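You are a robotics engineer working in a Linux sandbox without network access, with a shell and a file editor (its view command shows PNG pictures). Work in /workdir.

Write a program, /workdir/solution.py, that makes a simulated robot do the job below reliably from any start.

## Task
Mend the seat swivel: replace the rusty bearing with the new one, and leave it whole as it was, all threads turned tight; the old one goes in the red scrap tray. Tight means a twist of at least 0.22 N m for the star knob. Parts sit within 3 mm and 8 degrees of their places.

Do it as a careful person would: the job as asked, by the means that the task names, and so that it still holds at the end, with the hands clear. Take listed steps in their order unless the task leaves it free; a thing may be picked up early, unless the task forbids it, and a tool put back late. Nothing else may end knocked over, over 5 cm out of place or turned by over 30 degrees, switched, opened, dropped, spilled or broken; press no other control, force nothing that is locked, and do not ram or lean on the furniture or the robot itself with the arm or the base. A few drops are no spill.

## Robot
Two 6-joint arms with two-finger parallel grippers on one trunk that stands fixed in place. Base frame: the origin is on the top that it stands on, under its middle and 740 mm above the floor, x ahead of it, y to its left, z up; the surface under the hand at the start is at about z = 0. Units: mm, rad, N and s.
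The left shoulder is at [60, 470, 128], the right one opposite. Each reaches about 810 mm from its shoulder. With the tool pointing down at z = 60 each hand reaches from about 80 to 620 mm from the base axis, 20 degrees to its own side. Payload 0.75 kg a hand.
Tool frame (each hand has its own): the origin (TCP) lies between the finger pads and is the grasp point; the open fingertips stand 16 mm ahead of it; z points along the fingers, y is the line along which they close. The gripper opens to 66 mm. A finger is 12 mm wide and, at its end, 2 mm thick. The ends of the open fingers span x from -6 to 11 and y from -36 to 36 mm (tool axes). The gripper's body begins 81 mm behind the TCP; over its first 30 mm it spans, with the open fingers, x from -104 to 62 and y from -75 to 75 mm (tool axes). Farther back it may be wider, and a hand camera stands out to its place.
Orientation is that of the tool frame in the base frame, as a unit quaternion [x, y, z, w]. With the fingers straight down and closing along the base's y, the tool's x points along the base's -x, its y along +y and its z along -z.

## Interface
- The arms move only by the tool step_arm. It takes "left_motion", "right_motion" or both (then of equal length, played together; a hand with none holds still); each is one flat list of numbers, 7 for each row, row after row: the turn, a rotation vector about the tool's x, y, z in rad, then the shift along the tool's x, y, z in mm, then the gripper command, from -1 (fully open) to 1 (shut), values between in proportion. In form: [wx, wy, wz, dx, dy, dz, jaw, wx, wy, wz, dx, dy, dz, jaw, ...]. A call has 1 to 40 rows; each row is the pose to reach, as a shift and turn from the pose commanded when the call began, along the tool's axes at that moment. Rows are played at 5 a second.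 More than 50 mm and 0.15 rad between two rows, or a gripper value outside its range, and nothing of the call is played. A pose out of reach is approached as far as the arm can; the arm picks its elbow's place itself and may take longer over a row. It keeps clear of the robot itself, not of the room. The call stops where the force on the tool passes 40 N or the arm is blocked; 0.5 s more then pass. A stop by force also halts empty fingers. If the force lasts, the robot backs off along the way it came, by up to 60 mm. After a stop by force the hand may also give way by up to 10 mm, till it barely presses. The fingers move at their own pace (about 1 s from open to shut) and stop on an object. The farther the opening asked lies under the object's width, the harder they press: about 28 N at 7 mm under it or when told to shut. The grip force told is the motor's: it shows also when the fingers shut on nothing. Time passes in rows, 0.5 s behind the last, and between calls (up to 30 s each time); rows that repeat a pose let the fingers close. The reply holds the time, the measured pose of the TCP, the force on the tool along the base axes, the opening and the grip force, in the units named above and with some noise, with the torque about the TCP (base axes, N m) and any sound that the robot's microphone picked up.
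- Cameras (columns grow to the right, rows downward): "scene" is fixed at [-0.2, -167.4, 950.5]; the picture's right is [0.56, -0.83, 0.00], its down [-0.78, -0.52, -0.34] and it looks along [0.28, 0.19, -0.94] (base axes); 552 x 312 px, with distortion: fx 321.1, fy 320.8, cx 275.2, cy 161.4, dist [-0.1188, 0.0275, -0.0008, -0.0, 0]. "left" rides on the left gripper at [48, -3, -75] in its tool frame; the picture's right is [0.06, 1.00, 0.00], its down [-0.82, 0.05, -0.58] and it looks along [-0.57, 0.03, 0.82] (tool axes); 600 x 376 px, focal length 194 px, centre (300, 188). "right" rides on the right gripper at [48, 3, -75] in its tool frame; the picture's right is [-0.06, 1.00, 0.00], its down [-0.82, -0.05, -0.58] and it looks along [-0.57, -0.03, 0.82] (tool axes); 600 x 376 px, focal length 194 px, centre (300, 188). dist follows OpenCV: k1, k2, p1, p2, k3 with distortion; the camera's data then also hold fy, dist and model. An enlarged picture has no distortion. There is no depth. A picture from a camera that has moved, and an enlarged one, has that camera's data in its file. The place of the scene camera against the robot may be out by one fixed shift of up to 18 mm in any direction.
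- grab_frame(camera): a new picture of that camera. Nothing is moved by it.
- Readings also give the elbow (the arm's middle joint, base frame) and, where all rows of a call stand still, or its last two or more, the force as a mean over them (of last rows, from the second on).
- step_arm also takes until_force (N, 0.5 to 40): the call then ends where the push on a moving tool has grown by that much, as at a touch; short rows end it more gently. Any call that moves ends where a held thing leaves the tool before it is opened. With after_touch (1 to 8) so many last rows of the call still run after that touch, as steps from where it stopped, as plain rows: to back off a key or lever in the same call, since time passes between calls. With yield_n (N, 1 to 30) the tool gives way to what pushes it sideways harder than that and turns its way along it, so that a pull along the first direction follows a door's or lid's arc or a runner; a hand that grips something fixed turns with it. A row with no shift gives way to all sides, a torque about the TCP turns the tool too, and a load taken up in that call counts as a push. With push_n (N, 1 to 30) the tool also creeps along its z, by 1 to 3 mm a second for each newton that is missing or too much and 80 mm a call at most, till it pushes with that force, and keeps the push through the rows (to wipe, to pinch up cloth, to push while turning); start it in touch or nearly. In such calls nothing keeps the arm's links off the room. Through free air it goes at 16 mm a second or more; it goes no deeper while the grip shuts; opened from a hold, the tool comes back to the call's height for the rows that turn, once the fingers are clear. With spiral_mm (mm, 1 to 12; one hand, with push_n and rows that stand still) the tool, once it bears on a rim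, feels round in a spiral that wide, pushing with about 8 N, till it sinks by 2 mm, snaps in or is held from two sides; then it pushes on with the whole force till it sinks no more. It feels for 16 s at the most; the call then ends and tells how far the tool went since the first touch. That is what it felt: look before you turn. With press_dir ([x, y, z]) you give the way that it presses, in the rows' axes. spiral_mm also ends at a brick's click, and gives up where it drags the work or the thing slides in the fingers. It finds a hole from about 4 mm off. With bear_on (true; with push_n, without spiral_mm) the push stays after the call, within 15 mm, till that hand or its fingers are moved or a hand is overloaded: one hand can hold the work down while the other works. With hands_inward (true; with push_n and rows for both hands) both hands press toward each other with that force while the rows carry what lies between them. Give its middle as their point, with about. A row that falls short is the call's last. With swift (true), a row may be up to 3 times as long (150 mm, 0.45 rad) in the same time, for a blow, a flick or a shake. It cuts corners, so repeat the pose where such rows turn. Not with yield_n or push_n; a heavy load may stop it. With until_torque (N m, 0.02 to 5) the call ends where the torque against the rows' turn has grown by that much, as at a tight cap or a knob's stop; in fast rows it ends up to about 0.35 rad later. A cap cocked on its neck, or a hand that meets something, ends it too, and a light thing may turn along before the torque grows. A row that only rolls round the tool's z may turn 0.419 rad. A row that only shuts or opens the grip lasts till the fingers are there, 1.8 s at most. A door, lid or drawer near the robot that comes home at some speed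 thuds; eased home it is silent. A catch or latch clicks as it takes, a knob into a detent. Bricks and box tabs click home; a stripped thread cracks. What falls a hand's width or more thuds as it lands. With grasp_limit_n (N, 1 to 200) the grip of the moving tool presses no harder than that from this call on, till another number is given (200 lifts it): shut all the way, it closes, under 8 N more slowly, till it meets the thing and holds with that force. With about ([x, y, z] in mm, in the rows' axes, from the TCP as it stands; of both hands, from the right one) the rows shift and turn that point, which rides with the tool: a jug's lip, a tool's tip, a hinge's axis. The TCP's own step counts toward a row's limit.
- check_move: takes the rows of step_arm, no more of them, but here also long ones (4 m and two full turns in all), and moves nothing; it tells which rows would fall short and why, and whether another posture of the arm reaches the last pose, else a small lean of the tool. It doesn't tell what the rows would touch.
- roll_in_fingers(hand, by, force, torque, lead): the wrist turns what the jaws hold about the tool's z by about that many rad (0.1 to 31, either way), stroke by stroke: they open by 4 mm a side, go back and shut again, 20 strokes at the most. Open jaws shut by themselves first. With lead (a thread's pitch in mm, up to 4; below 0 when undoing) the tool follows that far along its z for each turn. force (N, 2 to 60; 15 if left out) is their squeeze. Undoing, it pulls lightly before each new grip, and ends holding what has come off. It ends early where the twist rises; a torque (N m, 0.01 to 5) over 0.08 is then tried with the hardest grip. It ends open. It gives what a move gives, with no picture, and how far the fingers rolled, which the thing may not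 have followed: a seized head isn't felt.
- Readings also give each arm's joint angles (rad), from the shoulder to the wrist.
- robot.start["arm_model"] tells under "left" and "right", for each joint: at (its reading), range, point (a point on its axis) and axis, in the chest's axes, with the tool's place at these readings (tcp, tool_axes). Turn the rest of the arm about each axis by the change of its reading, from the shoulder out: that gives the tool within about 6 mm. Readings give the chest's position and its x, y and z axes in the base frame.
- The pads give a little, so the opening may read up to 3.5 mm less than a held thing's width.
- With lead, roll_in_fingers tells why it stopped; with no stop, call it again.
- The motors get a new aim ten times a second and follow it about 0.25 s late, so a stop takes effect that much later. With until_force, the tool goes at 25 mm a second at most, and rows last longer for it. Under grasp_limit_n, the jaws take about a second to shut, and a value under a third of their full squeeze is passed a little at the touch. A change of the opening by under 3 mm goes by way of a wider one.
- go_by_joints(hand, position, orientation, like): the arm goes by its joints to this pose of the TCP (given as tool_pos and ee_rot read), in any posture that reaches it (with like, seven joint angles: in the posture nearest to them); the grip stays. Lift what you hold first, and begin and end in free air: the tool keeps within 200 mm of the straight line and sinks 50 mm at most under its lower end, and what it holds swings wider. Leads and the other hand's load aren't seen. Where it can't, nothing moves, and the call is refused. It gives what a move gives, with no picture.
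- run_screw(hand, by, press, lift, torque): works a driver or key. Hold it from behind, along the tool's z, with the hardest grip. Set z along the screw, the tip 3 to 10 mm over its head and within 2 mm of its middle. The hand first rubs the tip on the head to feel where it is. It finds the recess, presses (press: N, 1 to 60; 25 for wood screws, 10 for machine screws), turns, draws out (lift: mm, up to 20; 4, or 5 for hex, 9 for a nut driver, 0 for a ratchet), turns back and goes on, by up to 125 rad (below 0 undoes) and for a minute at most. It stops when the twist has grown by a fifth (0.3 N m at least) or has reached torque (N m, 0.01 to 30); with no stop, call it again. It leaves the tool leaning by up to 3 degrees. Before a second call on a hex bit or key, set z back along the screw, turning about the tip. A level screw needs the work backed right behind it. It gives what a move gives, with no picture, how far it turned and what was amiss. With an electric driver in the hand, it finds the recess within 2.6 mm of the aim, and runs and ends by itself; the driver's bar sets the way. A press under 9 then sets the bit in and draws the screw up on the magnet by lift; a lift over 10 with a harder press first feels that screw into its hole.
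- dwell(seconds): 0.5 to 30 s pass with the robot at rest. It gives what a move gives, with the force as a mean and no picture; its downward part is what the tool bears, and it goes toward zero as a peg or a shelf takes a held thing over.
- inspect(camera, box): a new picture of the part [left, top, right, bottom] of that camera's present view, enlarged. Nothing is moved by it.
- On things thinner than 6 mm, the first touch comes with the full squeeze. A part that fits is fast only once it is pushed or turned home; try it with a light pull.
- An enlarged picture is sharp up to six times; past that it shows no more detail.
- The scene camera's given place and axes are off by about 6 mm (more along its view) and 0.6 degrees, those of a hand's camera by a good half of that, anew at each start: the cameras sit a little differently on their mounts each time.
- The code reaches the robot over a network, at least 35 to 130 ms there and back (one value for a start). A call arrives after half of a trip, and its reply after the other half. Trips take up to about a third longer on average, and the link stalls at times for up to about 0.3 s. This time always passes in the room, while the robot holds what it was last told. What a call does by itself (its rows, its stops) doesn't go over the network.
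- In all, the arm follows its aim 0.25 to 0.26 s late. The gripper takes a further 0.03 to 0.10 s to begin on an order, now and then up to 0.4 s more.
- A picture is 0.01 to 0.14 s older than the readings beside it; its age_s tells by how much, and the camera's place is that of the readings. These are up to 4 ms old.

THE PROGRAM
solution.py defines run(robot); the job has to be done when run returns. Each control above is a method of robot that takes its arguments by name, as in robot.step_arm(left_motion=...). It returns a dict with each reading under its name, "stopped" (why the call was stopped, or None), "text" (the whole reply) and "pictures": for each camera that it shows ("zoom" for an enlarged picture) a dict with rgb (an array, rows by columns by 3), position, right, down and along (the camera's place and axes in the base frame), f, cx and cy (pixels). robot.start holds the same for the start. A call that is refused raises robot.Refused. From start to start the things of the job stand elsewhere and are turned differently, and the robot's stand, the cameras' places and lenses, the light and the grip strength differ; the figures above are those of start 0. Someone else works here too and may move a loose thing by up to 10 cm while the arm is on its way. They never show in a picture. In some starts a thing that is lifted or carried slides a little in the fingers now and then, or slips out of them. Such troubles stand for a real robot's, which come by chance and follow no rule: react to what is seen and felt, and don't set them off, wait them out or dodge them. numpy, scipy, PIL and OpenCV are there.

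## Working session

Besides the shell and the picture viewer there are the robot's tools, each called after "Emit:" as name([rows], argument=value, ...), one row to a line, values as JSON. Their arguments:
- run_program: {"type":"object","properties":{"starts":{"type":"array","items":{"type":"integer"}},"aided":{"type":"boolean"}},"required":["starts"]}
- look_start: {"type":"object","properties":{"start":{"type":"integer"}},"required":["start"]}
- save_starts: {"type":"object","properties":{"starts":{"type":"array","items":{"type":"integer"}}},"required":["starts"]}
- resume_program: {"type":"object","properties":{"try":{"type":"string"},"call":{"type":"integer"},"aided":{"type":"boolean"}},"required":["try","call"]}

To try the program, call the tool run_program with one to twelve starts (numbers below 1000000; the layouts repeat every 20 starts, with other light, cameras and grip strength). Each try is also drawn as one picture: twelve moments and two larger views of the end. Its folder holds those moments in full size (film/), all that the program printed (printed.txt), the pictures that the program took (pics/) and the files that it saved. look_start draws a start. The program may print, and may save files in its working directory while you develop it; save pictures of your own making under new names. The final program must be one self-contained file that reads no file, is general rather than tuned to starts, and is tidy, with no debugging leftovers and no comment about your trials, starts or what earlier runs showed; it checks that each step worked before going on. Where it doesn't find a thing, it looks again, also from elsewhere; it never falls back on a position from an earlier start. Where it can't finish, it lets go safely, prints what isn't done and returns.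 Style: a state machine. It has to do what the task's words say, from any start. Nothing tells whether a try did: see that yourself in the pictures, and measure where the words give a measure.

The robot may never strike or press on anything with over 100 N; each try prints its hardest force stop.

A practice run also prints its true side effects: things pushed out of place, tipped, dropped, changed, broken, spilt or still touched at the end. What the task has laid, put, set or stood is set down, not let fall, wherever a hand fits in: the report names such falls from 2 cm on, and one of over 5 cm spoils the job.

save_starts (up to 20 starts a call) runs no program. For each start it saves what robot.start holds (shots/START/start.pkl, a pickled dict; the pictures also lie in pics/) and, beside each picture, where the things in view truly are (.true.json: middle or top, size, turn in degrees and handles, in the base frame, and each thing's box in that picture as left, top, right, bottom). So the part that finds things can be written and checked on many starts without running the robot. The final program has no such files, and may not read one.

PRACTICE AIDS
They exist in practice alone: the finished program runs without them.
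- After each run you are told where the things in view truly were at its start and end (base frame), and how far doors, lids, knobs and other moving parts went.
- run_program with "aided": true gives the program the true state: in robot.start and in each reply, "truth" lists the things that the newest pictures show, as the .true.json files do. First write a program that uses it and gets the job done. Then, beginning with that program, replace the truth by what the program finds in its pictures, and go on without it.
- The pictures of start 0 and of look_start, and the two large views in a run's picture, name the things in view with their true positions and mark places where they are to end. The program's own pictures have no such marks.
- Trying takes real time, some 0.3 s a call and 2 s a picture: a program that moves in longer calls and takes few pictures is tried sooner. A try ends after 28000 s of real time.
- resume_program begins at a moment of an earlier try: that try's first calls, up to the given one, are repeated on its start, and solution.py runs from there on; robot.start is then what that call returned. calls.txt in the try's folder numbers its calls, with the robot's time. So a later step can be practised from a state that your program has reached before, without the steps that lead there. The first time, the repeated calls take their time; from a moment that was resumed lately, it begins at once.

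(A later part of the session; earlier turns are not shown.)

```bash
cd /workdir; grep -v "stops so far: ., the hardest at 41 N$" runs/004_start0/printed.txt | cut -c1-330 | head -90
```

```text
[1] True [ 48.52  -0.11 -69.48]
[2] True [ 47.22   4.54 -76.7 ]
[2] [array([333.43,  -4.93,  -0.  ]), array([330.76,  -5.46,   0.07])]
[2] sight left 108 140 innov [ 4.08 -2.39  2.07] [-5.3  -2.74  7.45] err [ 2.72 -1.61  1.71] [-0.51  4.7   5.29] cam-read [ 0. -0.  0.]
[2] sight right 108 147 innov [-3.31  0.97 -2.19] [-5.43  1.54 12.09] err [-1.93  0.65 -2.  ] [-6.25 -4.62  5.96] cam-read [ 0.  0. -0.]
[5] sight right 208 216 innov [-1.22  0.78 -0.12] [-4.71  8.55 -1.81] err [-2.94  0.79 -2.  ] [-10.16   2.63   3.44] cam-read [-0.68  1.55  0.29]
[7] sight right 204 207 innov [ 0.89 -1.26  0.06] [-3.16 -1.06 -1.17] err [-2.51  0.47 -2.1 ] [-13.72   3.25   0.37] cam-read [-0.43  1.12  0.2 ]
[8] knob 103 165 [  1.24   1.18 109.38] [ 0.32  0.01 53.97]
[9] tan tool [ -4.39   1.32 165.36] tilt [ 0.46 -0.01] cmd-read [ 2.02 -0.4  -1.06] F [-4.8 -7.3 -1.5] w 65.9 0.0
[10] sight right 204 207 innov [ 0.48 -0.81  0.05] [-2.4  -1.1  -0.27] err [-2.35  0.25 -2.1 ] [-14.44   2.95   0.3 ] cam-read [-0.93  1.01  0.4 ]
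[11] tan tool [ -5.1    1.11 165.3 ] tilt [0.68 0.16] cmd-read [ 0.72  0.25 -1.06] F [-4.9 -6.3 -2. ] w 65.9 0.1
[12] sight right 205 208 innov [ 0.37 -0.67  0.04] [-1.85 -0.98 -0.27] err [-2.25  0.11 -2.09] [-14.85   2.7    0.24] cam-read [-0.93  1.01  0.4 ]
[13] tan tool [ -5.42   0.87 165.24] tilt [0.83 0.25] cmd-read [-0.67  1.01 -1.06] F [-3.8 -6.9 -1.4] w 65.9 0.0
[14] sight right 205 208 innov [ 0.27 -0.54 -0.02] [-1.54 -0.66 -0.24] err [-2.19  0.01 -2.1 ] [-15.14   2.57   0.19] cam-read [-0.99  1.    0.3 ]
[15] tan tool [ -6.79   1.56 165.09] tilt [0.93 0.31] cmd-read [-0.87  0.97 -0.96] F [ -8.4 -14.5  -4.6] w 65.9 0.1
[16] sight right 206 209 innov [ 0.26 -0.43  0.04] [-1.03 -0.86 -0.26] err [-2.15 -0.06 -2.1 ] [-15.29   2.39   0.15] cam-read [-0.7   1.06  0.28]
[17] tan tool [ -6.95   1.53 164.83] tilt [0.99 0.35] cmd-read [ 0.43  0.11 -0.76] F [ -7.3 -13.3  -5.4] w 65.9 0.0
[18] sight right 205 209 innov [ 0.18 -0.35  0.04] [-0.8  -0.69 -0.2 ] err [-2.12 -0.09 -2.09] [-15.39   2.3    0.11] cam-read [-0.7   1.04  0.27]
[19] tan tool [ -6.74   1.82 164.51] tilt [1.19 0.33] cmd-read [ 1.42 -1.05 -0.46] F [ -6.4 -12.1  -3.2] w 65.9 0.0
[20] sight right 205 207 innov [ 0.24 -0.3  -0.03] [-1.02 -0.72 -0.29] err [-2.09 -0.13 -2.1 ] [-15.54   2.2    0.06] cam-read [-0.6   0.98  0.29]
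[21] tan tool [ -6.1    1.3  164.27] tilt [1.23 0.36] cmd-read [ 1.92 -1.4  -0.26] F [-1.  -2.4  0. ] w 65.9 0.1
[22] sight right 204 206 innov [ 0.25 -0.22 -0.05] [-0.9  -0.68 -0.06] err [-2.06 -0.16 -2.1 ] [-15.65   2.12   0.06] cam-read [-0.57  1.    0.51]
[23] tan tool [ -4.13   0.02 164.36] tilt [1.25 0.39] cmd-read [ 1.11 -0.96 -0.36] F [-2.3 -3.2  0.2] w 65.9 0.1
[24] sight right 207 209 innov [ 0.17 -0.2  -0.07] [-0.91 -0.51 -0.22] err [-2.05 -0.17 -2.11] [-15.73   2.14   0.04] cam-read [-0.74  0.87  0.21]
[25] tan tool [ -3.35  -0.73 164.04] tilt [1.26 0.4 ] cmd-read [ 1.51 -1.02 -0.06] F [-5.7 -9.3 -2.2] w 65.9 0.1
[26] sight right 203 206 innov [ 0.16 -0.2  -0.05] [-0.69 -0.38  0.01] err [-2.03 -0.18 -2.12] [-15.79   2.13   0.04] cam-read [-0.67  1.08  0.5 ]
[27] tan tool [ -2.42  -1.26 164.24] tilt [1.28 0.42] cmd-read [ 1.8  -1.28 -0.26] F [-5.7 -9.9 -3.6] w 65.9 0.2
[28] sight right 202 206 innov [ 0.15 -0.23 -0.06] [-0.76 -0.37 -0.13] err [-2.02 -0.2  -2.12] [-15.85   2.13   0.03] cam-read [-0.45  0.88  0.21]
[29] down tool [  0.37   1.14 137.01] tilt [0.33 0.24] cmd-read [-0.34 -1.1  -3.03] F [-1.8 -2.1  1.6] w 65.9 0.1
[37] settled tool [ -0.32  -0.65 126.99] tilt [-0.26 -0.55] cmd-read [-1.18 -0.66  4.41] F [ 6.1 10.   3.9] w 65.9 0.0
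[38] sight right 200 203 innov [ 0.07 -0.23  0.04] [ 0.19  0.31 -0.01] err [-2.11 -0.27 -1.95] [-15.7    2.38   0.01] cam-read [-0.71  0.77  0.16]
[39] knob 93 165 [ -0.35   0.23 109.76] [-0.04  0.36 53.81]
[47] settled tool [ -0.34   1.16 134.11] tilt [-0.07  0.24] cmd-read [ 1.19 -1.87  8.66] F [ 6.6 11.6  2. ] w 65.9 0.0
[48]   >> roll_in_fingers {'hand': 'right', 'by': -6.28, 'lead': -1.25, 'force': 20, 'torque': 0.6} the arm has no room for the strokes | fingers rolled: -2.67 | strokes: 5 | stopped: the arm has no room for the strokes
[48] rolled tool [ -1.24  -1.48 114.08] tilt [ 0.39 -0.47] cmd-read [0. 0. 0.] F [ 0.3 -1.6  0.8] w 38.4 17.5
[49] knob 86 119 [ -0.39  -1.38 110.36] [ -0.11  -0.22 -12.04]
[50]   >> step_arm {} stopped in row 5 (right hand): the force on the tool passed its limit at 40 N (the readings are from after the stop); the commanded pose is now the measured one | stops so far: 1, the hardest at 40 N | stopped in row 5 (right hand): the force on the tool passed its limit at 40 N (the readings are from after
[50] lifted tool [ -3.51  -2.03 118.64] tilt [-1.31 -3.36] cmd-read [0. 0. 0.] F [12.1 19.1  5.9] w 34.7 26.8
[53]   >> step_arm {} stopped in row 17 (right hand): the force on the tool passed its limit at 40 N (the readings are from after the stop); the commanded pose is now the measured one | stops so far: 2, the hardest at 40 N | stopped in row 17 (right hand): the force on the tool passed its limit at 40 N (the readings are from aft
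[54]   >> step_arm {} stopped in row 7 (right hand): the force on the tool passed its limit at 41 N (the readings are from after the stop); the commanded pose is now the measured one | stops so far: 3, the hardest at 41 N | stopped in row 7 (right hand): the force on the tool passed its limit at 41 N (the readings are from after
[54] low tool [-29.44 -89.72 118.7 ] tilt [2.26 3.78] cmd-read [0. 0. 0.] F [-2.9 -5.1 -4.6] w 34.0 25.0
[55]   >> step_arm {'until_force': 8} stopped in row 4 (right hand): the force on the tool changed by as much as was asked; the commanded pose now lies on the row's line, as far along as the tool got | stops so far: 3, the hardest at 41 N | stopped in row 4 (right hand): the force on the tool changed by as much as was asked; the
[55] touch tool [-29.26 -89.6  118.64] tilt [2.54 4.3 ] cmd-read [0. 0. 0.] F [-3.  -4.2 -4.9] w 33.7 24.0
[56] open tool [-30.02 -90.75 119.35] tilt [2.21 3.68] cmd-read [ 0.8  1.1 -0.6] F [-5.5 -7.9 -2.8] w 65.7 0.0
[57] over tool [ -52.15 -115.25  101.31] tilt [3.93 4.46] cmd-read [-34.34  -6.73 -31.89] F [19.5 12.9 31.2] w 66.1 0.9
[63] above tool [ -1.92   2.2  165.9 ] tilt [-0.22 -0.66] cmd-read [ 1.9  -2.26 -0.86] F [ -8.9 -14.7  -5.2] w 65.7 0.0
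[76] at tool [ -0.22  -0.68 117.77] tilt [0.06 0.06] cmd-read [-0.77 -0.06 -1.47] F [3.4 5.6 2. ] w 65.7 0.0
[79] shut tool [ -0.6   -0.7  117.21] tilt [ 0.4  -0.01] cmd-read [-0.37 -0.06 -0.87] F [3.4 4.3 2.6] w 0.0 21.3
[82] lifted tool [ -1.33  -0.6  159.93] tilt [ 0.18 -0.4 ] cmd-read [ 0.71 -0.11  0.1 ] F [ -9.8 -15.4  -5.6] w 0.0 21.4
[86] low tool [-134.35  -82.79   49.72] tilt [0.18 0.14] cmd-read [-0.45  2.36 -6.68] F [0.5 1.7 3.5] w 0.0 21.7
[87]   >> step_arm {'until_force': 8} stopped in row 11 (right hand): the force on the tool changed by as much as was asked; the commanded pose now lies on the row's line, as far along as the tool got | stops so far: 3, the hardest at 41 N | stopped in row 11 (right hand): the force on the tool changed by as much as was asked; t
[87] touch tool [-132.62  -80.83   17.46] tilt [0.29 0.15] cmd-read [0. 0. 0.] F [ 0.2  2.4 -0.2] w 0.0 21.2
[88] open tool [-160.21  -70.81   18.02] tilt [-0.94  0.31] cmd-read [ 27.7 -10.   -0.6] F [-11.    1.7   2.2] w 63.8 0.0
[89] over tool [-135.63  -83.24   60.71] tilt [-0.6  -1.25] cmd-read [0.81 2.83 9.38] F [ 0.9 -0.2 -5.2] w 65.9 0.0
[95] above tool [ -0.68  -0.8  165.8 ] tilt [-0.08 -0.1 ] cmd-read [ 0.68  0.81 -0.77] F [ -8.8 -13.6  -4.9] w 65.9 0.0
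[110] at tool [  0.19   1.54 107.63] tilt [0.17 0.33] cmd-read [-0.31 -3.08 -4.89] F [-1.3 -1.   2.2] w 65.9 0.0
[113] shut tool [ -0.01   0.44 105.57] tilt [0.1  0.24] cmd-read [-0.11 -1.98 -2.79] F [-2.2 -2.5  1.3] w 0.0 21.8
[116] lifted tool [  0.05   1.24 170.54] tilt [-0.01 -0.02] cmd-read [-0.1  -0.83 -0.54] F [ -9.5 -15.7  -5.4] w 0.0 21.6
[120] low tool [-139.04   20.19   61.53] tilt [0.22 0.46] cmd-read [-2.48 -0.32 -5.56] F [0.7 2.  2.9] w 0.0 21.4
[121] touch tool [-138.95   21.46   17.51] tilt [0.23 0.56] cmd-read [-2.57 -1.58 -4.57] F [0.7 1.7 3.4] w 0.0 21.8
[122] open tool [-137.57   20.54   16.11] tilt [0.15 0.46] cmd-read [-3.97 -0.68 -3.17] F [-0.4 -4.5  2.1] w 65.8 0.0
[123] over tool [-142.17   16.03   55.27] tilt [-0.3  -1.81] cmd-read [ 0.67  3.81 14.91] F [ 0.5  1.1 -5. ] w 65.9 0.2
[129] above tool [  0.78   0.74 165.45] tilt [-0.01 -0.12] cmd-read [-0.8  -0.76 -0.46] F [ -9.  -15.1  -5.5] w 65.9 0.0
[147] at tool [ 0.62 -0.09 73.41] tilt [ 0.02 -0.11] cmd-read [ 1.13 -0.81 -0.23] F [1.7 3.4 2.1] w 65.9 0.0
[150] shut tool [ 0.72 -0.09 73.21] tilt [ 0.02 -0.11] cmd-read [ 1.03 -0.81 -0.03] F [-2.2 -3.7 -0.2] w 0.0 22.6
[153] lifted tool [ -0.14   0.5  160.06] tilt [-0.01 -0.12] cmd-read [ 0.88 -0.58 -0.07] F [ -9.6 -16.1  -5.2] w 0.0 21.6
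[157] low tool [ -25.33 -270.6    49.78] tilt [0.34 0.79] cmd-read [-0.79 -1.49 -2.84] F [1.9 0.1 4.2] w 0.0 21.9
[158]   >> step_arm {'until_force': 8} stopped in row 10 (right hand): the force on the tool changed by as much as was asked; the commanded pose now lies on the row's line, as far along as the tool got | stops so far: 3, the hardest at 41 N | stopped in row 10 (right hand): the force on the tool changed by as much as was asked; 
[158] touch tool [ -25.12 -269.19   23.05] tilt [0.17 0.84] cmd-read [0. 0. 0.] F [ 0.3  0.8 -0.5] w 0.0 21.8
[159] open tool [ -26.4  -269.03   23.48] tilt [-0.04  0.75] cmd-read [ 1.3 -0.2 -0.4] F [0.2 1.1 0.6] w 65.9 0.1
[160] over tool [ -30.48 -274.42   63.13] tilt [-1.2  -0.87] cmd-read [4.48 2.33 6.98] F [ 0.7  0.1 -5.6] w 65.9 0.1
[166] bare tool [ -0.6   -0.84 159.96] tilt [-0.43 -0.93] cmd-read [0.6  0.85 5.14] F [-10.4 -14.1  -5.1] w 65.9 0.0
real 275 cpu 5 calls 176 pics 70
```

View /workdir/runs/004_start0/film.png

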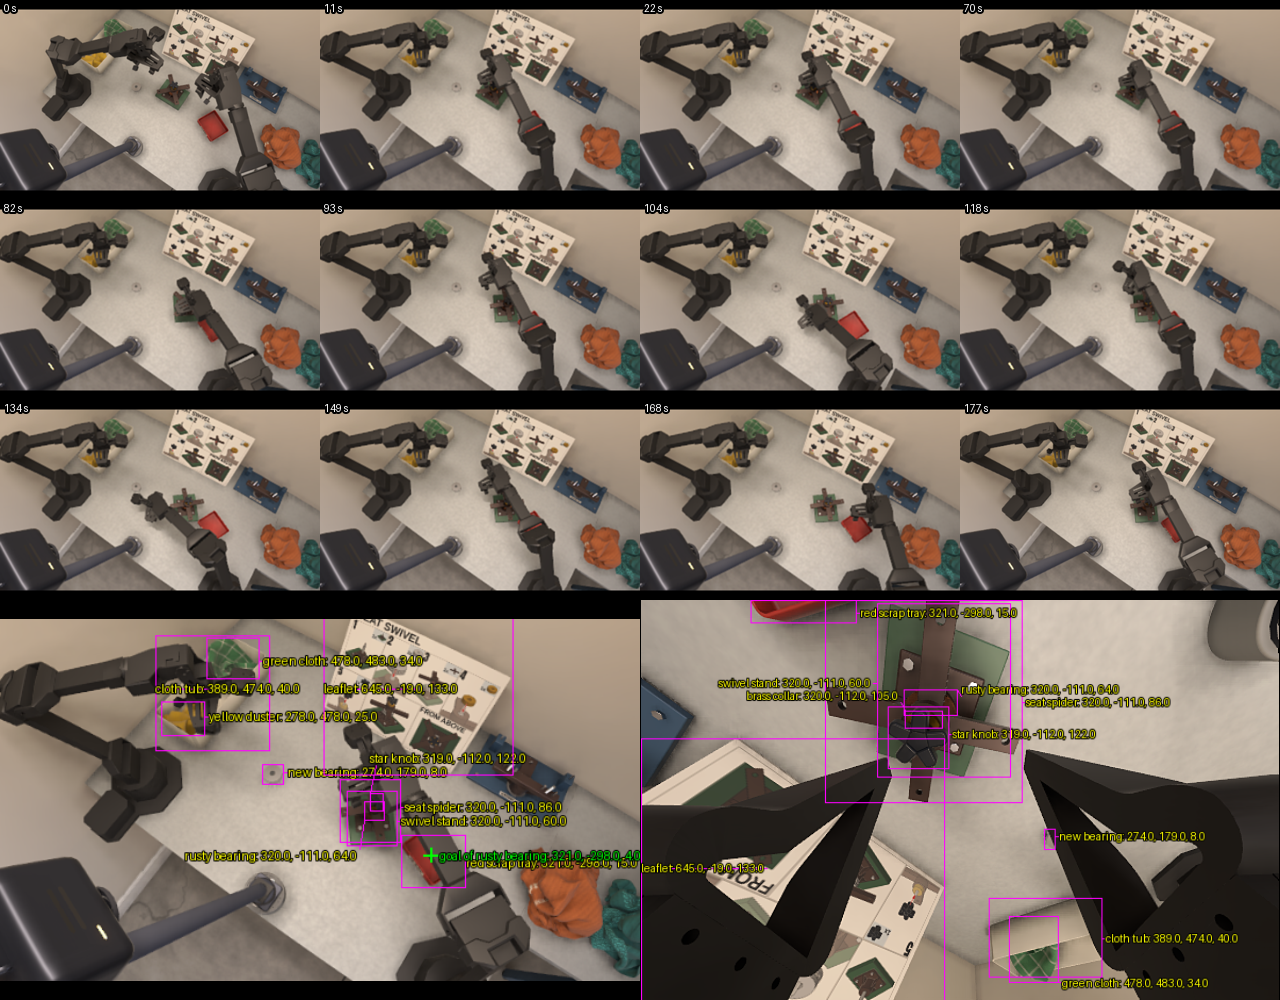

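```bash
cd /workdir && ls -la . src dev runs && wc -l src/*.py dev/*.py && cat src/a_geom.py src/b_fit.py
```

```text
.:
total 76
drwxr-xr-x  9 agent agent  4096 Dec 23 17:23 .
drwxr-xr-x 22 root  root   4096 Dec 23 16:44 ..
drwxr-xr-x  2 agent agent  4096 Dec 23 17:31 dev
drwxr-xr-x  2 agent agent  4096 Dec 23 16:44 pics
drwxr-xr-x  5 agent agent  4096 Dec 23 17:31 runs
drwxr-xr-x 22 agent agent  4096 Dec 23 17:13 shots
-rw-r--r--  1 agent agent 36975 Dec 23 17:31 solution.py
drwxr-xr-x  2 agent agent  4096 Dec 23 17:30 src
drwxr-xr-x  3 agent agent  4096 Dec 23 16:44 start0
drwxr-xr-x  2 agent agent  4096 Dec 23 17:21 v

dev:
total 88
drwxr-xr-x 2 agent agent 4096 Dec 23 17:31 .
drwxr-xr-x 9 agent agent 4096 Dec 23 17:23 ..
-rw-r--r-- 1 agent agent  620 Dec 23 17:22 P1.pkl
-rw-r--r-- 1 agent agent  622 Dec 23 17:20 an1.py
-rw-r--r-- 1 agent agent 1506 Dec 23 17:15 base.py
-rw-r--r-- 1 agent agent 3281 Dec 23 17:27 bundle.py
-rw-r--r-- 1 agent agent 2884 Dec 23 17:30 dbg.py
-rw-r--r-- 1 agent agent 1527 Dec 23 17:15 e1.py
-rw-r--r-- 1 agent agent 2051 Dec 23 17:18 e2.py
-rw-r--r-- 1 agent agent 5468 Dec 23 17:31 e3.py
-rw-r--r-- 1 agent agent 2957 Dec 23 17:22 geo1.py
-rw-r--r-- 1 agent agent 2428 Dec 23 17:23 geo2.py
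-rw-r--r-- 1 agent agent 1307 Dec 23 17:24 geo3.py
-rw-r--r-- 1 agent agent 3909 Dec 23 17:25 geo4.py
-rw-r--r-- 1 agent agent 1310 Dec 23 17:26 geo5.py
-rw-r--r-- 1 agent agent 2567 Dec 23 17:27 geo6.py
-rw-r--r-- 1 agent agent 1783 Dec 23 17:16 kin.py
-rw-r--r-- 1 agent agent  480 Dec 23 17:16 mont.py
-rw-r--r-- 1 agent agent  411 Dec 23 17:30 replay.py
-rw-r--r-- 1 agent agent  527 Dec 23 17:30 t1.py
-rw-r--r-- 1 agent agent  804 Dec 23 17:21 vis0.py

runs:
total 20
drwxr-xr-x 5 agent agent 4096 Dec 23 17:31 .
drwxr-xr-x 9 agent agent 4096 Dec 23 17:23 ..
drwxr-xr-x 4 agent agent 4096 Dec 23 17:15 002_start0
drwxr-xr-x 4 agent agent 4096 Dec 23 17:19 003_start0
drwxr-xr-x 4 agent agent 4096 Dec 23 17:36 004_start0

src:
total 44
drwxr-xr-x 2 agent agent  4096 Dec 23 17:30 .
drwxr-xr-x 9 agent agent  4096 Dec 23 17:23 ..
-rw-r--r-- 1 agent agent  2150 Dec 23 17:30 a_geom.py
-rw-r--r-- 1 agent agent 11743 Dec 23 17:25 b_fit.py
-rw-r--r-- 1 agent agent  1673 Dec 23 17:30 c_models.py
-rw-r--r-- 1 agent agent 11298 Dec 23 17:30 d_arm.py
-rw-r--r-- 1 agent agent  1759 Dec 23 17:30 e_see.py
   78 src/a_geom.py
  224 src/b_fit.py
   46 src/c_models.py
  231 src/d_arm.py
   35 src/e_see.py
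   16 dev/an1.py
   25 dev/base.py
   54 dev/bundle.py
   58 dev/dbg.py
   31 dev/e1.py
   40 dev/e2.py
   80 dev/e3.py
   40 dev/geo1.py
   44 dev/geo2.py
   24 dev/geo3.py
   62 dev/geo4.py
   18 dev/geo5.py
   37 dev/geo6.py
   38 dev/kin.py
   10 dev/mont.py
    8 dev/replay.py
   11 dev/t1.py
   17 dev/vis0.py
 1227 total
import cv2
import numpy as np
from scipy.linalg import block_diag
from scipy.spatial.transform import Rotation

# ---------------------------------------------------------------- geometry

DOWN = np.diag([-1.0, 1.0, -1.0])
UP = np.array([0.0, 0.0, 1.0])


def rot(vector):
    return Rotation.from_rotvec(vector).as_matrix()


def rotvec(matrix):
    return Rotation.from_matrix(matrix[:3, :3]).as_rotvec()


def rot_z(angle):
    return rot([0.0, 0.0, angle])


def pose(rotation=None, place=(0.0, 0.0, 0.0)):
    out = np.eye(4)
    if rotation is not None:
        out[:3, :3] = rotation
    out[:3, 3] = place
    return out


def shift(x=0.0, y=0.0, z=0.0):
    return pose(None, (x, y, z))


def inv(frame):
    return pose(frame[:3, :3].T, -frame[:3, :3].T @ frame[:3, 3])


def apply(frame, points):
    return np.asarray(points, float) @ frame[:3, :3].T + frame[:3, 3]


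def unit(vector):
    return vector / np.maximum(np.linalg.norm(vector, axis=-1, keepdims=True), 1e-9)


def wrap(angle, period=2 * np.pi):
    return (angle + period / 2) % period - period / 2


def yaw_of(frame):
    return np.arctan2(frame[1, 0], frame[0, 0])


def ring(radius, z, count=48, centre=(0.0, 0.0)):
    turn = np.arange(count) * 2 * np.pi / count
    return np.c_[centre[0] + radius * np.cos(turn), centre[1] + radius * np.sin(turn), np.full(count, float(z))]


def drum(radius, low, high):
    return np.r_[ring(radius, low), ring(radius, high)]


def block(xs, ys, zs, round_off=0.0):
    """Points whose convex hull is a box with rounded edges."""
    inset = np.array([round_off, -round_off])
    corners = np.array([[x, y, z] for x in xs + inset for y in ys + inset for z in zs + inset])
    if not round_off:
        return corners
    steps = (-1.0, -0.414, 0.0, 0.414, 1.0)
    ways = unit(np.array([[x, y, z] for x in steps for y in steps for z in steps if max(abs(x), abs(y), abs(z)) == 1]))
    middle = corners.mean(0)
    return np.concatenate([c + round_off * ways[(ways * (c - middle) >= 0).all(1)] for c in corners])


def star(points, count, first=0.0):
    return [points @ rot_z(first + 2 * np.pi * k / count).T for k in range(count)]


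# ---------------------------------------------------------------- pictures and edge fitting

class Picture:
    """A hand camera's picture, with the camera's pose as the arm reads it."""

    def __init__(self, data):
        self.rgb = cv2.GaussianBlur(np.asarray(data["rgb"], np.float32), (0, 0), 0.7)
        self.height, self.width = self.rgb.shape[:2]
        self.f = float(data["f"])
        self.centre = np.array([data["cx"], data["cy"]], float) - 0.5
        axes = np.array([data["right"], data["down"], data["along"]], float).T
        self.read = pose(Rotation.from_matrix(axes).as_matrix(), data["position"])
        self.white = np.ones(3, np.float32)

    def project(self, points):
        return self.centre + self.f * points[..., :2] / np.maximum(points[..., 2:], 5.0)

    def rays(self, pixels):
        flat = (np.asarray(pixels, float) - self.centre) / self.f
        return np.concatenate([flat, np.ones(flat.shape[:-1] + (1,))], -1)

    def sample(self, pixels, image=None):
        pixels = np.asarray(pixels, np.float32)
        return cv2.remap(self.rgb if image is None else image, pixels[..., 0], pixels[..., 1],
                         cv2.INTER_LINEAR, borderMode=cv2.BORDER_REPLICATE)

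    def inside(self, pixels, margin=3):
        return ((pixels >= margin) & (pixels < [self.width - margin, self.height - margin])).all(-1)

    def mask(self, bodies, grow=0):
        """Pixels that convex bodies, given in the camera's frame, cover."""
        out = np.zeros((self.height, self.width), np.uint8)
        for body in bodies:
            if body[:, 2].max() > 5.0:
                flat = np.clip(self.project(body), -8000, 8000)
                cv2.fillConvexPoly(out, cv2.convexHull(np.round(flat).astype(np.int32)), 1)
        if grow >= 1:
            out = (cv2.distanceTransform(1 - out, cv2.DIST_L2, 3) <= grow).astype(np.uint8)
        return out

    def covered(self, pixels, mask):
        cols = np.clip(np.round(pixels[..., 0]).astype(int), 0, self.width - 1)
        rows = np.clip(np.round(pixels[..., 1]).astype(int), 0, self.height - 1)
        return mask[rows, cols] > 0


class Edge:
    """An outline of a model: the silhouette of a convex body, or a rim (a closed line that is seen whole).

    Going outward across it the colour `channel` falls (with no channel, the colour merely changes) by about
    `contrast` or more. It is not looked for where one of the bodies `hidden_by` lies in the same line of sight.
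    """

    def __init__(self, points, channel=None, contrast=6.0, hidden_by=(), within=None, side=0, where=None, pure=False):
        self.points, self.channel, self.contrast = points, channel, contrast
        self.hidden_by, self.within, self.side, self.where, self.pure = hidden_by, within, side, where, pure

    def trace(self, picture, frame, spacing):
        """Points along the outline in the camera's frame, and their outward normals in the picture."""
        points = apply(frame, self.points)
        if points[:, 2].min() < 10.0:
            return np.zeros((0, 3)), np.zeros((0, 2))
        flat = picture.project(points)
        order = cv2.convexHull(flat.astype(np.float32), returnPoints=False)[:, 0]
        order = np.r_[order, order[0]]
        runs = np.diff(flat[order], axis=0)
        length = np.r_[0.0, np.cumsum(np.linalg.norm(runs, axis=1) + 1e-6)]
        count = int(np.clip(length[-1] / spacing, 16, 600))
        at = (np.arange(count) + 0.5) * length[-1] / count
        k = np.searchsorted(length, at) - 1
        share = ((at - length[k]) / (length[k + 1] - length[k]))[:, None]
        traced = points[order[k]] * (1 - share) + points[order[k + 1]] * share
        normals = unit(np.c_[runs[k, 1], -runs[k, 0]])
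        pixels = picture.project(traced)
        normals *= np.sign(((pixels - flat.mean(0)) * normals).sum(1))[:, None]
        keep = picture.inside(pixels)
        if len(self.hidden_by):
            hiding = picture.mask([apply(frame, body) for body in self.hidden_by])
            keep &= ~picture.covered(pixels + 2.5 * normals, hiding)
        if self.within is not None:
            keep &= picture.covered(pixels + 4 * normals, picture.mask([apply(frame, self.within)]))
        if self.where is not None:
            keep &= self.where(apply(inv(frame), traced))
        if self.side:
            upward = picture.project(traced + frame[:3, 2]) - pixels
            keep &= self.side * (unit(upward) * normals).sum(1) > 0.1
        return traced[keep], normals[keep]

    def response(self, picture, pixels, normals, reach):
        """How strong an edge lies at each whole pixel step along the normals, in units of the contrast."""
        steps = np.arange(-reach - 3, reach + 4)
        line = pixels[:, None] + steps[None, :, None] * normals[:, None]
        across = 1.5 * np.c_[-normals[:, 1], normals[:, 0]][:, None]
        colour = sum(picture.sample(line + k * across) for k in (-1, 0, 1)) / 3 * picture.white
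        fall = colour[:, 2:-4] - colour[:, 4:-2]
        if self.channel is None:
            strength = np.linalg.norm(fall, axis=2) / np.sqrt(3)
        else:
            strength = np.maximum(fall @ np.asarray(self.channel, np.float32), 0.0)
        allowed = picture.inside(line[:, 3:-3], 2)
        if self.pure:
            level = colour @ np.asarray(self.channel, np.float32)
            allowed &= level[:, 6:] < 0.3 * level[:, :-6]
        return strength / self.contrast, allowed


class Fit:
    """A fitted pose: how much of the outline was found, and the covariance of its turn and shift."""

    def __init__(self, frame, found=0, sought=0, covariance=None, marks=()):
        self.frame, self.found, self.sought, self.marks = frame, found, sought, marks
        self.share = found / max(sought, 1)
        self.covariance = np.eye(6) * 1e6 if covariance is None else covariance


def nudge(frame, step):
    """The frame after a turn about its own origin and a shift, both along its own axes."""
    return frame @ pose(rot(step[:3]), step[3:])


def edge_peaks(picture, edges, frame, blind, reach, spacing):
    """For points along the outlines: how they move with the pose, and the likeliest edges near each."""
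    rows = []
    for edge in edges:
        points, normals = edge.trace(picture, frame, spacing)
        pixels = picture.project(points)
        if blind is not None:
            seen = ~picture.covered(pixels, blind)
            points, normals, pixels = points[seen], normals[seen], pixels[seen]
        if not len(points):
            continue
        strength, allowed = edge.response(picture, pixels, normals, reach)
        before, here, after = strength[:, :-2], strength[:, 1:-1], strength[:, 2:]
        peak = (here > before) & (here >= after) & (here > 0.4) & allowed[:, 1:-1]
        offset = np.arange(-reach + 1, reach) + 0.5 * (after - before) / np.maximum(2 * here - before - after, 1e-6)
        worth = np.where(peak, here / (here + 1.0), 0.0)
        if blind is not None:
            worth *= ~picture.covered(pixels[:, None] + np.where(peak, offset, 0.0)[..., None] * normals[:, None], blind)
        pull = np.c_[normals, -(normals * points[:, :2]).sum(1) / points[:, 2]] * (picture.f / points[:, 2:])
        pull = pull @ frame[:3, :3]
        rows.append((np.c_[np.cross(apply(inv(frame), points), pull), pull], np.where(peak, offset, 0.0), worth, pixels))
    return [np.concatenate(column) for column in zip(*rows)] if rows else None


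def fit_pose(picture, edges, guess, doubt, blind=None, reach=12, spacing=5.0, start=None):
    """Pull a model's outlines onto the picture's edges.

    `guess` is the model's pose in the camera's frame and `doubt` how far off it may be: three turns (rad) and three
    shifts (mm) along its own axes. The search begins `reach` pixels wide and narrows down.
    """
    frame = guess if start is None else start
    belief = np.diag(1.0 / np.square(doubt))
    width = float(reach)
    for last in (False,) * 4 + (True,):
        peaks = edge_peaks(picture, edges, frame, blind, int(max(width, 4)) + 2, spacing)
        if peaks is None:
            return Fit(frame)
        slopes, offsets, worth, pixels = peaks
        strayed = np.r_[rotvec(inv(guess) @ frame), (inv(guess) @ frame)[:3, 3]]
        step = np.zeros(6)
        for _ in range(4):
            sigma = max(width / 2, 0.9)
            miss = offsets - (slopes @ step)[:, None]
            liking = worth ** 3 * np.exp(-0.5 * (miss / sigma) ** 2)
            best = np.arange(len(miss)), liking.argmax(1)
            weight = liking[best] / (liking[best] + 0.05) / (1 + (miss[best] / sigma) ** 2) / (3 * sigma ** 2)
            normal = slopes.T @ (slopes * weight[:, None]) + belief
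            step = np.linalg.solve(normal, slopes.T @ (weight * offsets[best]) - belief @ strayed)
            width *= (1.8 / max(reach, 1.8)) ** (1 / 13)
        frame = nudge(frame, step)
        if last:
            hit = (np.abs(miss[best]) < 1.3) & (worth[best] > 0)
            return Fit(frame, int(hit.sum()), len(hit), np.linalg.inv(normal), (pixels, hit, miss[best]))


def grid(*spans):
    """All steps (three turns, three shifts) made of the given values; a number stands for itself alone."""
    return np.stack(np.meshgrid(*[np.atleast_1d(span) for span in spans], indexing="ij"), -1).reshape(-1, 6).astype(float)


def span(extent, step):
    return np.linspace(-extent, extent, 2 * int(np.ceil(extent / step)) + 1)


def search(picture, edges, guess, steps, blind=None, blur=2.0, keep=3):
    """The few poses, out of the guess nudged by each step, whose outlines agree best with the picture."""
    soft = cv2.GaussianBlur(picture.rgb, (0, 0), blur / 2) * picture.white
    turns = guess[:3, :3] @ Rotation.from_rotvec(steps[:, :3]).as_matrix()
    places = apply(guess, steps[:, 3:])
    score = np.zeros(len(steps))
    for edge in edges:
        points, normals = edge.trace(picture, guess, 3.0 * blur)
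        if not len(points):
            continue
        local = apply(inv(guess), points).astype(np.float32)
        image = soft if edge.channel is None else soft @ np.asarray(edge.channel, np.float32)
        for k in range(0, len(steps), 4000):
            some = slice(k, k + 4000)
            pixels = picture.project(local @ turns[some].transpose(0, 2, 1) + places[some, None])
            fall = picture.sample(pixels - blur * normals, image) - picture.sample(pixels + blur * normals, image)
            strength = (np.linalg.norm(fall, axis=2) / np.sqrt(3) if edge.channel is None else fall) / edge.contrast
            worth = strength / (np.abs(strength) + 2.0)
            unseen = ~picture.inside(pixels) if blind is None else ~picture.inside(pixels) | picture.covered(pixels, blind)
            score[some] += np.where(unseen, 0.15, worth).sum(1)
    corners = apply(guess, np.concatenate([edge.points[::max(1, len(edge.points) // 8)] for edge in edges]))
    chosen, outlines = [], []
    for k in np.argsort(-score)[:60]:
        frame = nudge(guess, steps[k])
        outline = picture.project(apply(frame @ inv(guess), corners))
        if all(np.abs(outline - other).max() > 3 * blur for other in outlines):
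            chosen.append(frame)
            outlines.append(outline)
        if len(chosen) == keep:
            break
    return chosen


def locate(picture, edges, guess, doubt, steps, blind=None, blur=2.0, keep=3, spacing=4.0):
    """Search coarsely, refine the best few poses and return the one with the most outline found."""
    fits = [fit_pose(picture, edges, guess, doubt, blind, int(2 * blur + 2), spacing, start)
            for start in search(picture, edges, guess, steps, blind, blur, keep)]
    return max(fits, key=lambda fit: fit.found - 0.3 * (fit.sought - fit.found))
```

```bash
cd /workdir && cat src/c_models.py src/d_arm.py
```

```text
# ---------------------------------------------------------------- shapes of the things (mm, origin under their axis)

GREENER = np.array([-0.7, 1.0, -0.3])
DARKER = np.full(3, -1 / 3)
FINGER_TIP = 16.0
POST_TOP = 121.0
SHANK_TOP = 101.0

PLATE = block([-60, 60], [-75, 75], [2.3, 19], 2.8)
PLATE_TOP = block([-58, 58], [-73, 73], [18.9, 19])
FOOT = block([-44.9, 44.9], [-44.9, 44.9], [19, 25], 2.9)
PEDESTAL = drum(22.4, 25, 56)
SHANK = drum(7, 56, SHANK_TOP)
STUD = drum(4, SHANK_TOP, POST_TOP)
RIBS = star(np.array([[x, y, z] for x, z in ((20, 25), (43, 25), (20, 50)) for y in (-3, 3)], float), 4)
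BOLTS = star(drum(6, 25, 31) + [34, 34, 0], 4)


def finger_bodies(opening):
    one = np.array([[8.9, 0, 16], [-0.8, 0, 16], [8.9, 2, 16], [-0.8, 2, 16],
                    [19.4, 5.7, -40], [-21.2, 5.7, -40], [19.4, 29.5, -40], [-21.2, 29.5, -40]]) + [0, opening / 2, 0]
    return [one, one * [1, -1, 1]]


def finger_roots(opening):
    one = block([-24, 17], [6, 75], [-56, -22]) + [0, opening / 2, 0]
    return [one, one * [1, -1, 1]]


def finger_edges(opening):
    return [Edge(body, DARKER, 8, where=lambda points: points[:, 2] > -12) for body in finger_bodies(opening)]


def stand_edges(stack):
    """The outlines of the stand, less what the bodies in `stack` hide."""
    above = [PEDESTAL, SHANK, STUD] + RIBS + BOLTS + stack
    return [Edge(PLATE, GREENER, 5, above + [FOOT], pure=True),
            Edge(FOOT, -GREENER, 5, above, within=PLATE_TOP)]


SPIDER_ARMS = star(block([10, 85], [-11, 11], [2, 12]), 4, np.pi / 4)
SPIDER_HUB = drum(20, 0, 28)
KNOB_LOBES = star(block([0, 20.5], [-5.1, 5.1], [12.2, 23.6], 2.5), 5)
KNOB_NECK = drum(9, 0, 14)


# ---------------------------------------------------------------- the arms

class Trouble(Exception):
    """A step did not work out."""


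class Chain:
    """The kinematics of one arm, in the base frame."""

    def __init__(self, model, chest):
        self.used = [k for k, axis in enumerate(model["axis"]) if np.linalg.norm(axis) > 0.5]
        self.zero = np.array(model["at"], float)[self.used]
        self.limits = np.array(model["range"], float)[self.used]
        self.points = np.array(model["point"], float)[self.used] + chest
        self.axes = unit(np.array(model["axis"], float)[self.used])
        self.tool = pose(Rotation.from_matrix(np.array(model["tool_axes"]).T).as_matrix(), np.add(model["tcp"], chest))
        self.shoulder = self.points[1]
        self.bones = np.linalg.norm(self.points[2] - self.points[1]) + np.linalg.norm(self.points[4] - self.points[2])
        self.hand = np.linalg.norm(self.tool[:3, 3] - self.points[4])

    def forward(self, joints):
        """The tool's pose, how each joint turns and shifts it, and where the joints are."""
        frame, axes, points = np.eye(4), [], []
        for axis, point, turn in zip(self.axes, self.points, Rotation.from_rotvec(
                self.axes * (joints - self.zero)[:, None]).as_matrix()):
            axes.append(frame[:3, :3] @ axis)
            points.append(apply(frame, point))
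            frame = frame @ pose(turn, point - turn @ point)
        tool = frame @ self.tool
        axes, points = np.array(axes), np.array(points)
        return tool, np.c_[axes, np.cross(axes, tool[:3, 3] - points)].T, points

    def inverse(self, target, joints):
        """Joint angles for a pose, found from the given ones, and how far (mm) they fall short of it."""
        scale = np.repeat([200.0, 1.0], 3)
        for _ in range(40):
            tool, slopes, _ = self.forward(joints)
            miss = difference(target, tool) * scale
            if np.linalg.norm(miss) < 0.2:
                break
            slopes = slopes * scale[:, None]
            step = np.linalg.solve(slopes.T @ slopes + 100.0 * np.eye(6), slopes.T @ miss)
            joints = joints + step * min(1.0, 0.4 / np.abs(step).max())
            joints = np.clip(joints, self.limits[:, 0] + 0.05, self.limits[:, 1] - 0.05)
            joints[2] = max(joints[2], 0.3)
        return joints, np.linalg.norm(miss)

    def slack(self, target):
        """How much farther (mm) the arm could stretch than it must for this pose."""
        return self.bones - np.linalg.norm(target[:3, 3] - self.hand * target[:3, 2] - self.shoulder)


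def difference(frame, other):
    """The turn and shift, along the base's axes, that take `other` to `frame`."""
    return np.r_[rotvec(frame[:3, :3] @ other[:3, :3].T), frame[:3, 3] - other[:3, 3]]


def displaced(frame, step):
    return pose(rot(step[:3]) @ frame[:3, :3], frame[:3, 3] + step[3:])


class ReadingError:
    """How far the tool truly is from where the motors tell, learnt from sightings of the stand.

    It is a Gaussian process: joint offsets and sag explain the bulk, a part that fades with distance the rest.
    """

    def __init__(self, chain):
        self.chain = chain
        self.causes, self.places, self.errors, self.noises = [], [], [], []
        self.solved = None

    def describe(self, joints, load):
        tool, slopes, points = self.chain.forward(joints)
        levers = np.cross(tool[:3, 3] - points, UP)
        sag = slopes * (slopes[:3].T * levers).sum(1) / 500.0
        anchor = np.c_[np.r_[UP, np.cross(UP, tool[:3, 3])] * 0.03, np.eye(6)[:, 3:] * 12.0]
        causes = np.c_[slopes * [0.02, 0.02, 0.03, 0.05, 0.05, 0.05], sag * 0.015, sag * 0.01 * load, anchor]
        return causes, np.r_[tool[:3, 3] / 120.0, tool[:3, :3].ravel() / 1.2]

    @staticmethod
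    def kernel(causes, places, other_causes, other_places):
        gap = np.square(places[:, None] - other_places[None]).sum(2)
        rest = np.kron(np.exp(-0.5 * gap), np.diag(np.repeat([0.004, 1.2], 3) ** 2))
        return np.concatenate(causes) @ np.concatenate(other_causes).T + rest

    def learn(self, joints, load, error, noise):
        causes, place = self.describe(joints, load)
        self.causes.append(causes)
        self.places.append(place)
        self.errors.append(error)
        self.noises.append(noise + np.diag(np.repeat([0.0008, 0.2], 3) ** 2))
        places = np.array(self.places)
        gram = self.kernel(self.causes, places, self.causes, places) + block_diag(*self.noises)
        self.solved = np.linalg.inv(gram)

    def predict(self, joints, load):
        """The error at these joint angles, and its covariance."""
        causes, place = self.describe(joints, load)
        own = self.kernel([causes], place[None], [causes], place[None])
        if self.solved is None:
            return np.zeros(6), own
        link = self.kernel([causes], place[None], self.causes, np.array(self.places))
        return link @ self.solved @ np.concatenate(self.errors), own - link @ self.solved @ link.T


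class Arm:
    """One arm with its gripper and camera. Poses given to it and told by it are true ones, not readings."""

    def __init__(self, robot, side):
        self.robot, self.side = robot, side
        self.chain = Chain(robot.start["arm_model"][side], np.array(robot.start["chest position"], float))
        self.error = ReadingError(self.chain)
        self.note(robot.start)
        self.command = self.read
        self.jaw = -1.0
        self.load = 0.0
        self.view = Picture(robot.start["pictures"][side])
        self.told_mount = inv(self.read) @ self.view.read
        self.mount = self.told_mount
        self.white = table_white(self.view)

    def note(self, reply):
        side = self.side
        self.read = pose(Rotation.from_quat(reply[side + "_ee_rot"]).as_matrix(), reply[side + "_tool_pos"])
        self.joints = np.array(reply[side + "_joint angles"], float)[self.chain.used]
        self.force = np.array(reply[side + "_contact_force"], float)
        self.opening = float(reply[side + "_grip_width"])
        self.grip = float(reply[side + "_gripper_force"])

    @property
    def tool(self):
        return displaced(self.read, self.error.predict(self.joints, self.load)[0])

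    def reading_for(self, target):
        """What the motors will tell when the tool is truly at the target, and the joint angles there."""
        reading, joints = displaced(target, -self.error.predict(self.joints, self.load)[0]), self.joints
        for _ in range(2):
            joints, _ = self.chain.inverse(reading, joints)
            reading = displaced(target, -self.error.predict(joints, self.load)[0])
        return reading

    def call(self, method, **arguments):
        reply = getattr(self.robot, method)(**arguments)
        self.note(reply)
        return reply

    def play(self, commands, **options):
        """Play poses as rows. The reply tells whether something stopped them."""
        rows = []
        for command in commands:
            relative = inv(self.command) @ command
            rows += [*rotvec(relative), *relative[:3, 3], self.jaw]
        reply = self.call("step_arm", **{self.side + "_motion": [float(value) for value in rows]}, **options)
        cut_short = reply["stopped"] or "out of reach" in reply["text"] or "push_n" in options
        self.command = self.read if cut_short else commands[-1]
        return reply

    def glide(self, command, pace=30.0, rest=0, **options):
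        """Send the command along a straight line, easing in and out."""
        origin, way = self.command, difference(command, self.command)
        count = max(np.linalg.norm(way[3:]) / pace, np.linalg.norm(way[:3]) / 0.125)
        if count <= 2:
            shares = np.arange(1, max(int(np.ceil(count)), 1) + 1)
        else:
            shares = np.cumsum(np.r_[0.5, np.ones(int(np.ceil(count)) - 1), 0.5])
        commands = [displaced(origin, way * share / shares[-1]) for share in shares] + [command] * rest
        for first in range(0, len(commands), 20):
            reply = self.play(commands[first:first + 20], **options)
            if reply["stopped"]:
                break
        return reply

    def go(self, target, pace=30.0, **options):
        return self.glide(self.reading_for(target), pace, **options)

    def settle(self, target, across=0.5, height=1.5, tilt=0.012, tries=8):
        """Correct in small steps until the tool is at the target in spite of the joints' friction."""
        for _ in range(tries):
            miss = difference(target, self.tool)
            sizes = np.linalg.norm(miss[:3]), np.linalg.norm(miss[3:5]), abs(miss[5])
            if sizes[0] < tilt and sizes[1] < across and sizes[2] < height:
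                return True
            gains = np.r_[[0.8 if sizes[0] > tilt / 2 else 0.0] * 3, 1.0, 1.0, 0.7 if sizes[2] > height / 2 else 0.0]
            if self.glide(displaced(self.command, miss * gains), 15.0)["stopped"]:
                break
        return False

    def set_jaw(self, opening, **options):
        self.jaw = float(np.clip(1.0 - opening / 33.0, -1.0, 1.0))
        return self.play([self.command] * 2, **options)

    def look(self, points=None, margin=12):
        """A picture, enlarged around the given points if there are any. It knows the camera's true pose."""
        if points is None:
            data = self.robot.grab_frame(camera=self.side)["pictures"][self.side]
        else:
            pixels = self.view.project(apply(inv(self.tool @ self.mount), points))
            size = np.array([self.view.width, self.view.height], float)
            low, high = np.clip(pixels.min(0) - margin, 0, size), np.clip(pixels.max(0) + margin, 0, size)
            half = size / 2 * np.clip(((high - low) / size).max(), 0.2, 1.0)
            middle = np.clip((low + high) / 2, half, size - half)
            box = [int(round(value)) for value in (*(middle - half), *(middle + half))]
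            data = self.robot.inspect(camera=self.side, box=box)["pictures"]["zoom"]
        return self.adopt(Picture(data))

    def adopt(self, picture):
        picture.white = self.white
        picture.camera = self.tool @ self.mount
        picture.hand = [apply(inv(self.mount), body) for body in finger_bodies(self.opening) + finger_roots(self.opening)]
        return picture

    def calibrate(self):
        """Find how the camera sits on the hand, from where it sees the open fingertips."""
        tips = np.concatenate(finger_bodies(self.opening))
        picture = self.look(apply(self.tool, tips[tips[:, 2] > 0]), 40)
        steps = grid(0, 0, 0, span(13, 1), span(11, 1), span(14, 2))
        fit = locate(picture, finger_edges(self.opening), inv(self.told_mount), [0.003] * 3 + [8] * 3, steps,
                     blur=3.5, spacing=3)
        if fit.share > 0.7:
            self.mount = inv(fit.frame)
        return fit.share > 0.7


def table_white(picture):
    """Gains that make the table, which fills most of the upper part of the picture, a neutral light grey."""
    colours = picture.rgb[:picture.height // 3:2, picture.width // 5:-picture.width // 5:2].reshape(-1, 3)
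    light = colours[(colours.min(1) > np.percentile(colours.min(1), 35))]
    return (180.0 / np.median(light, axis=0)).astype(np.float32)
```

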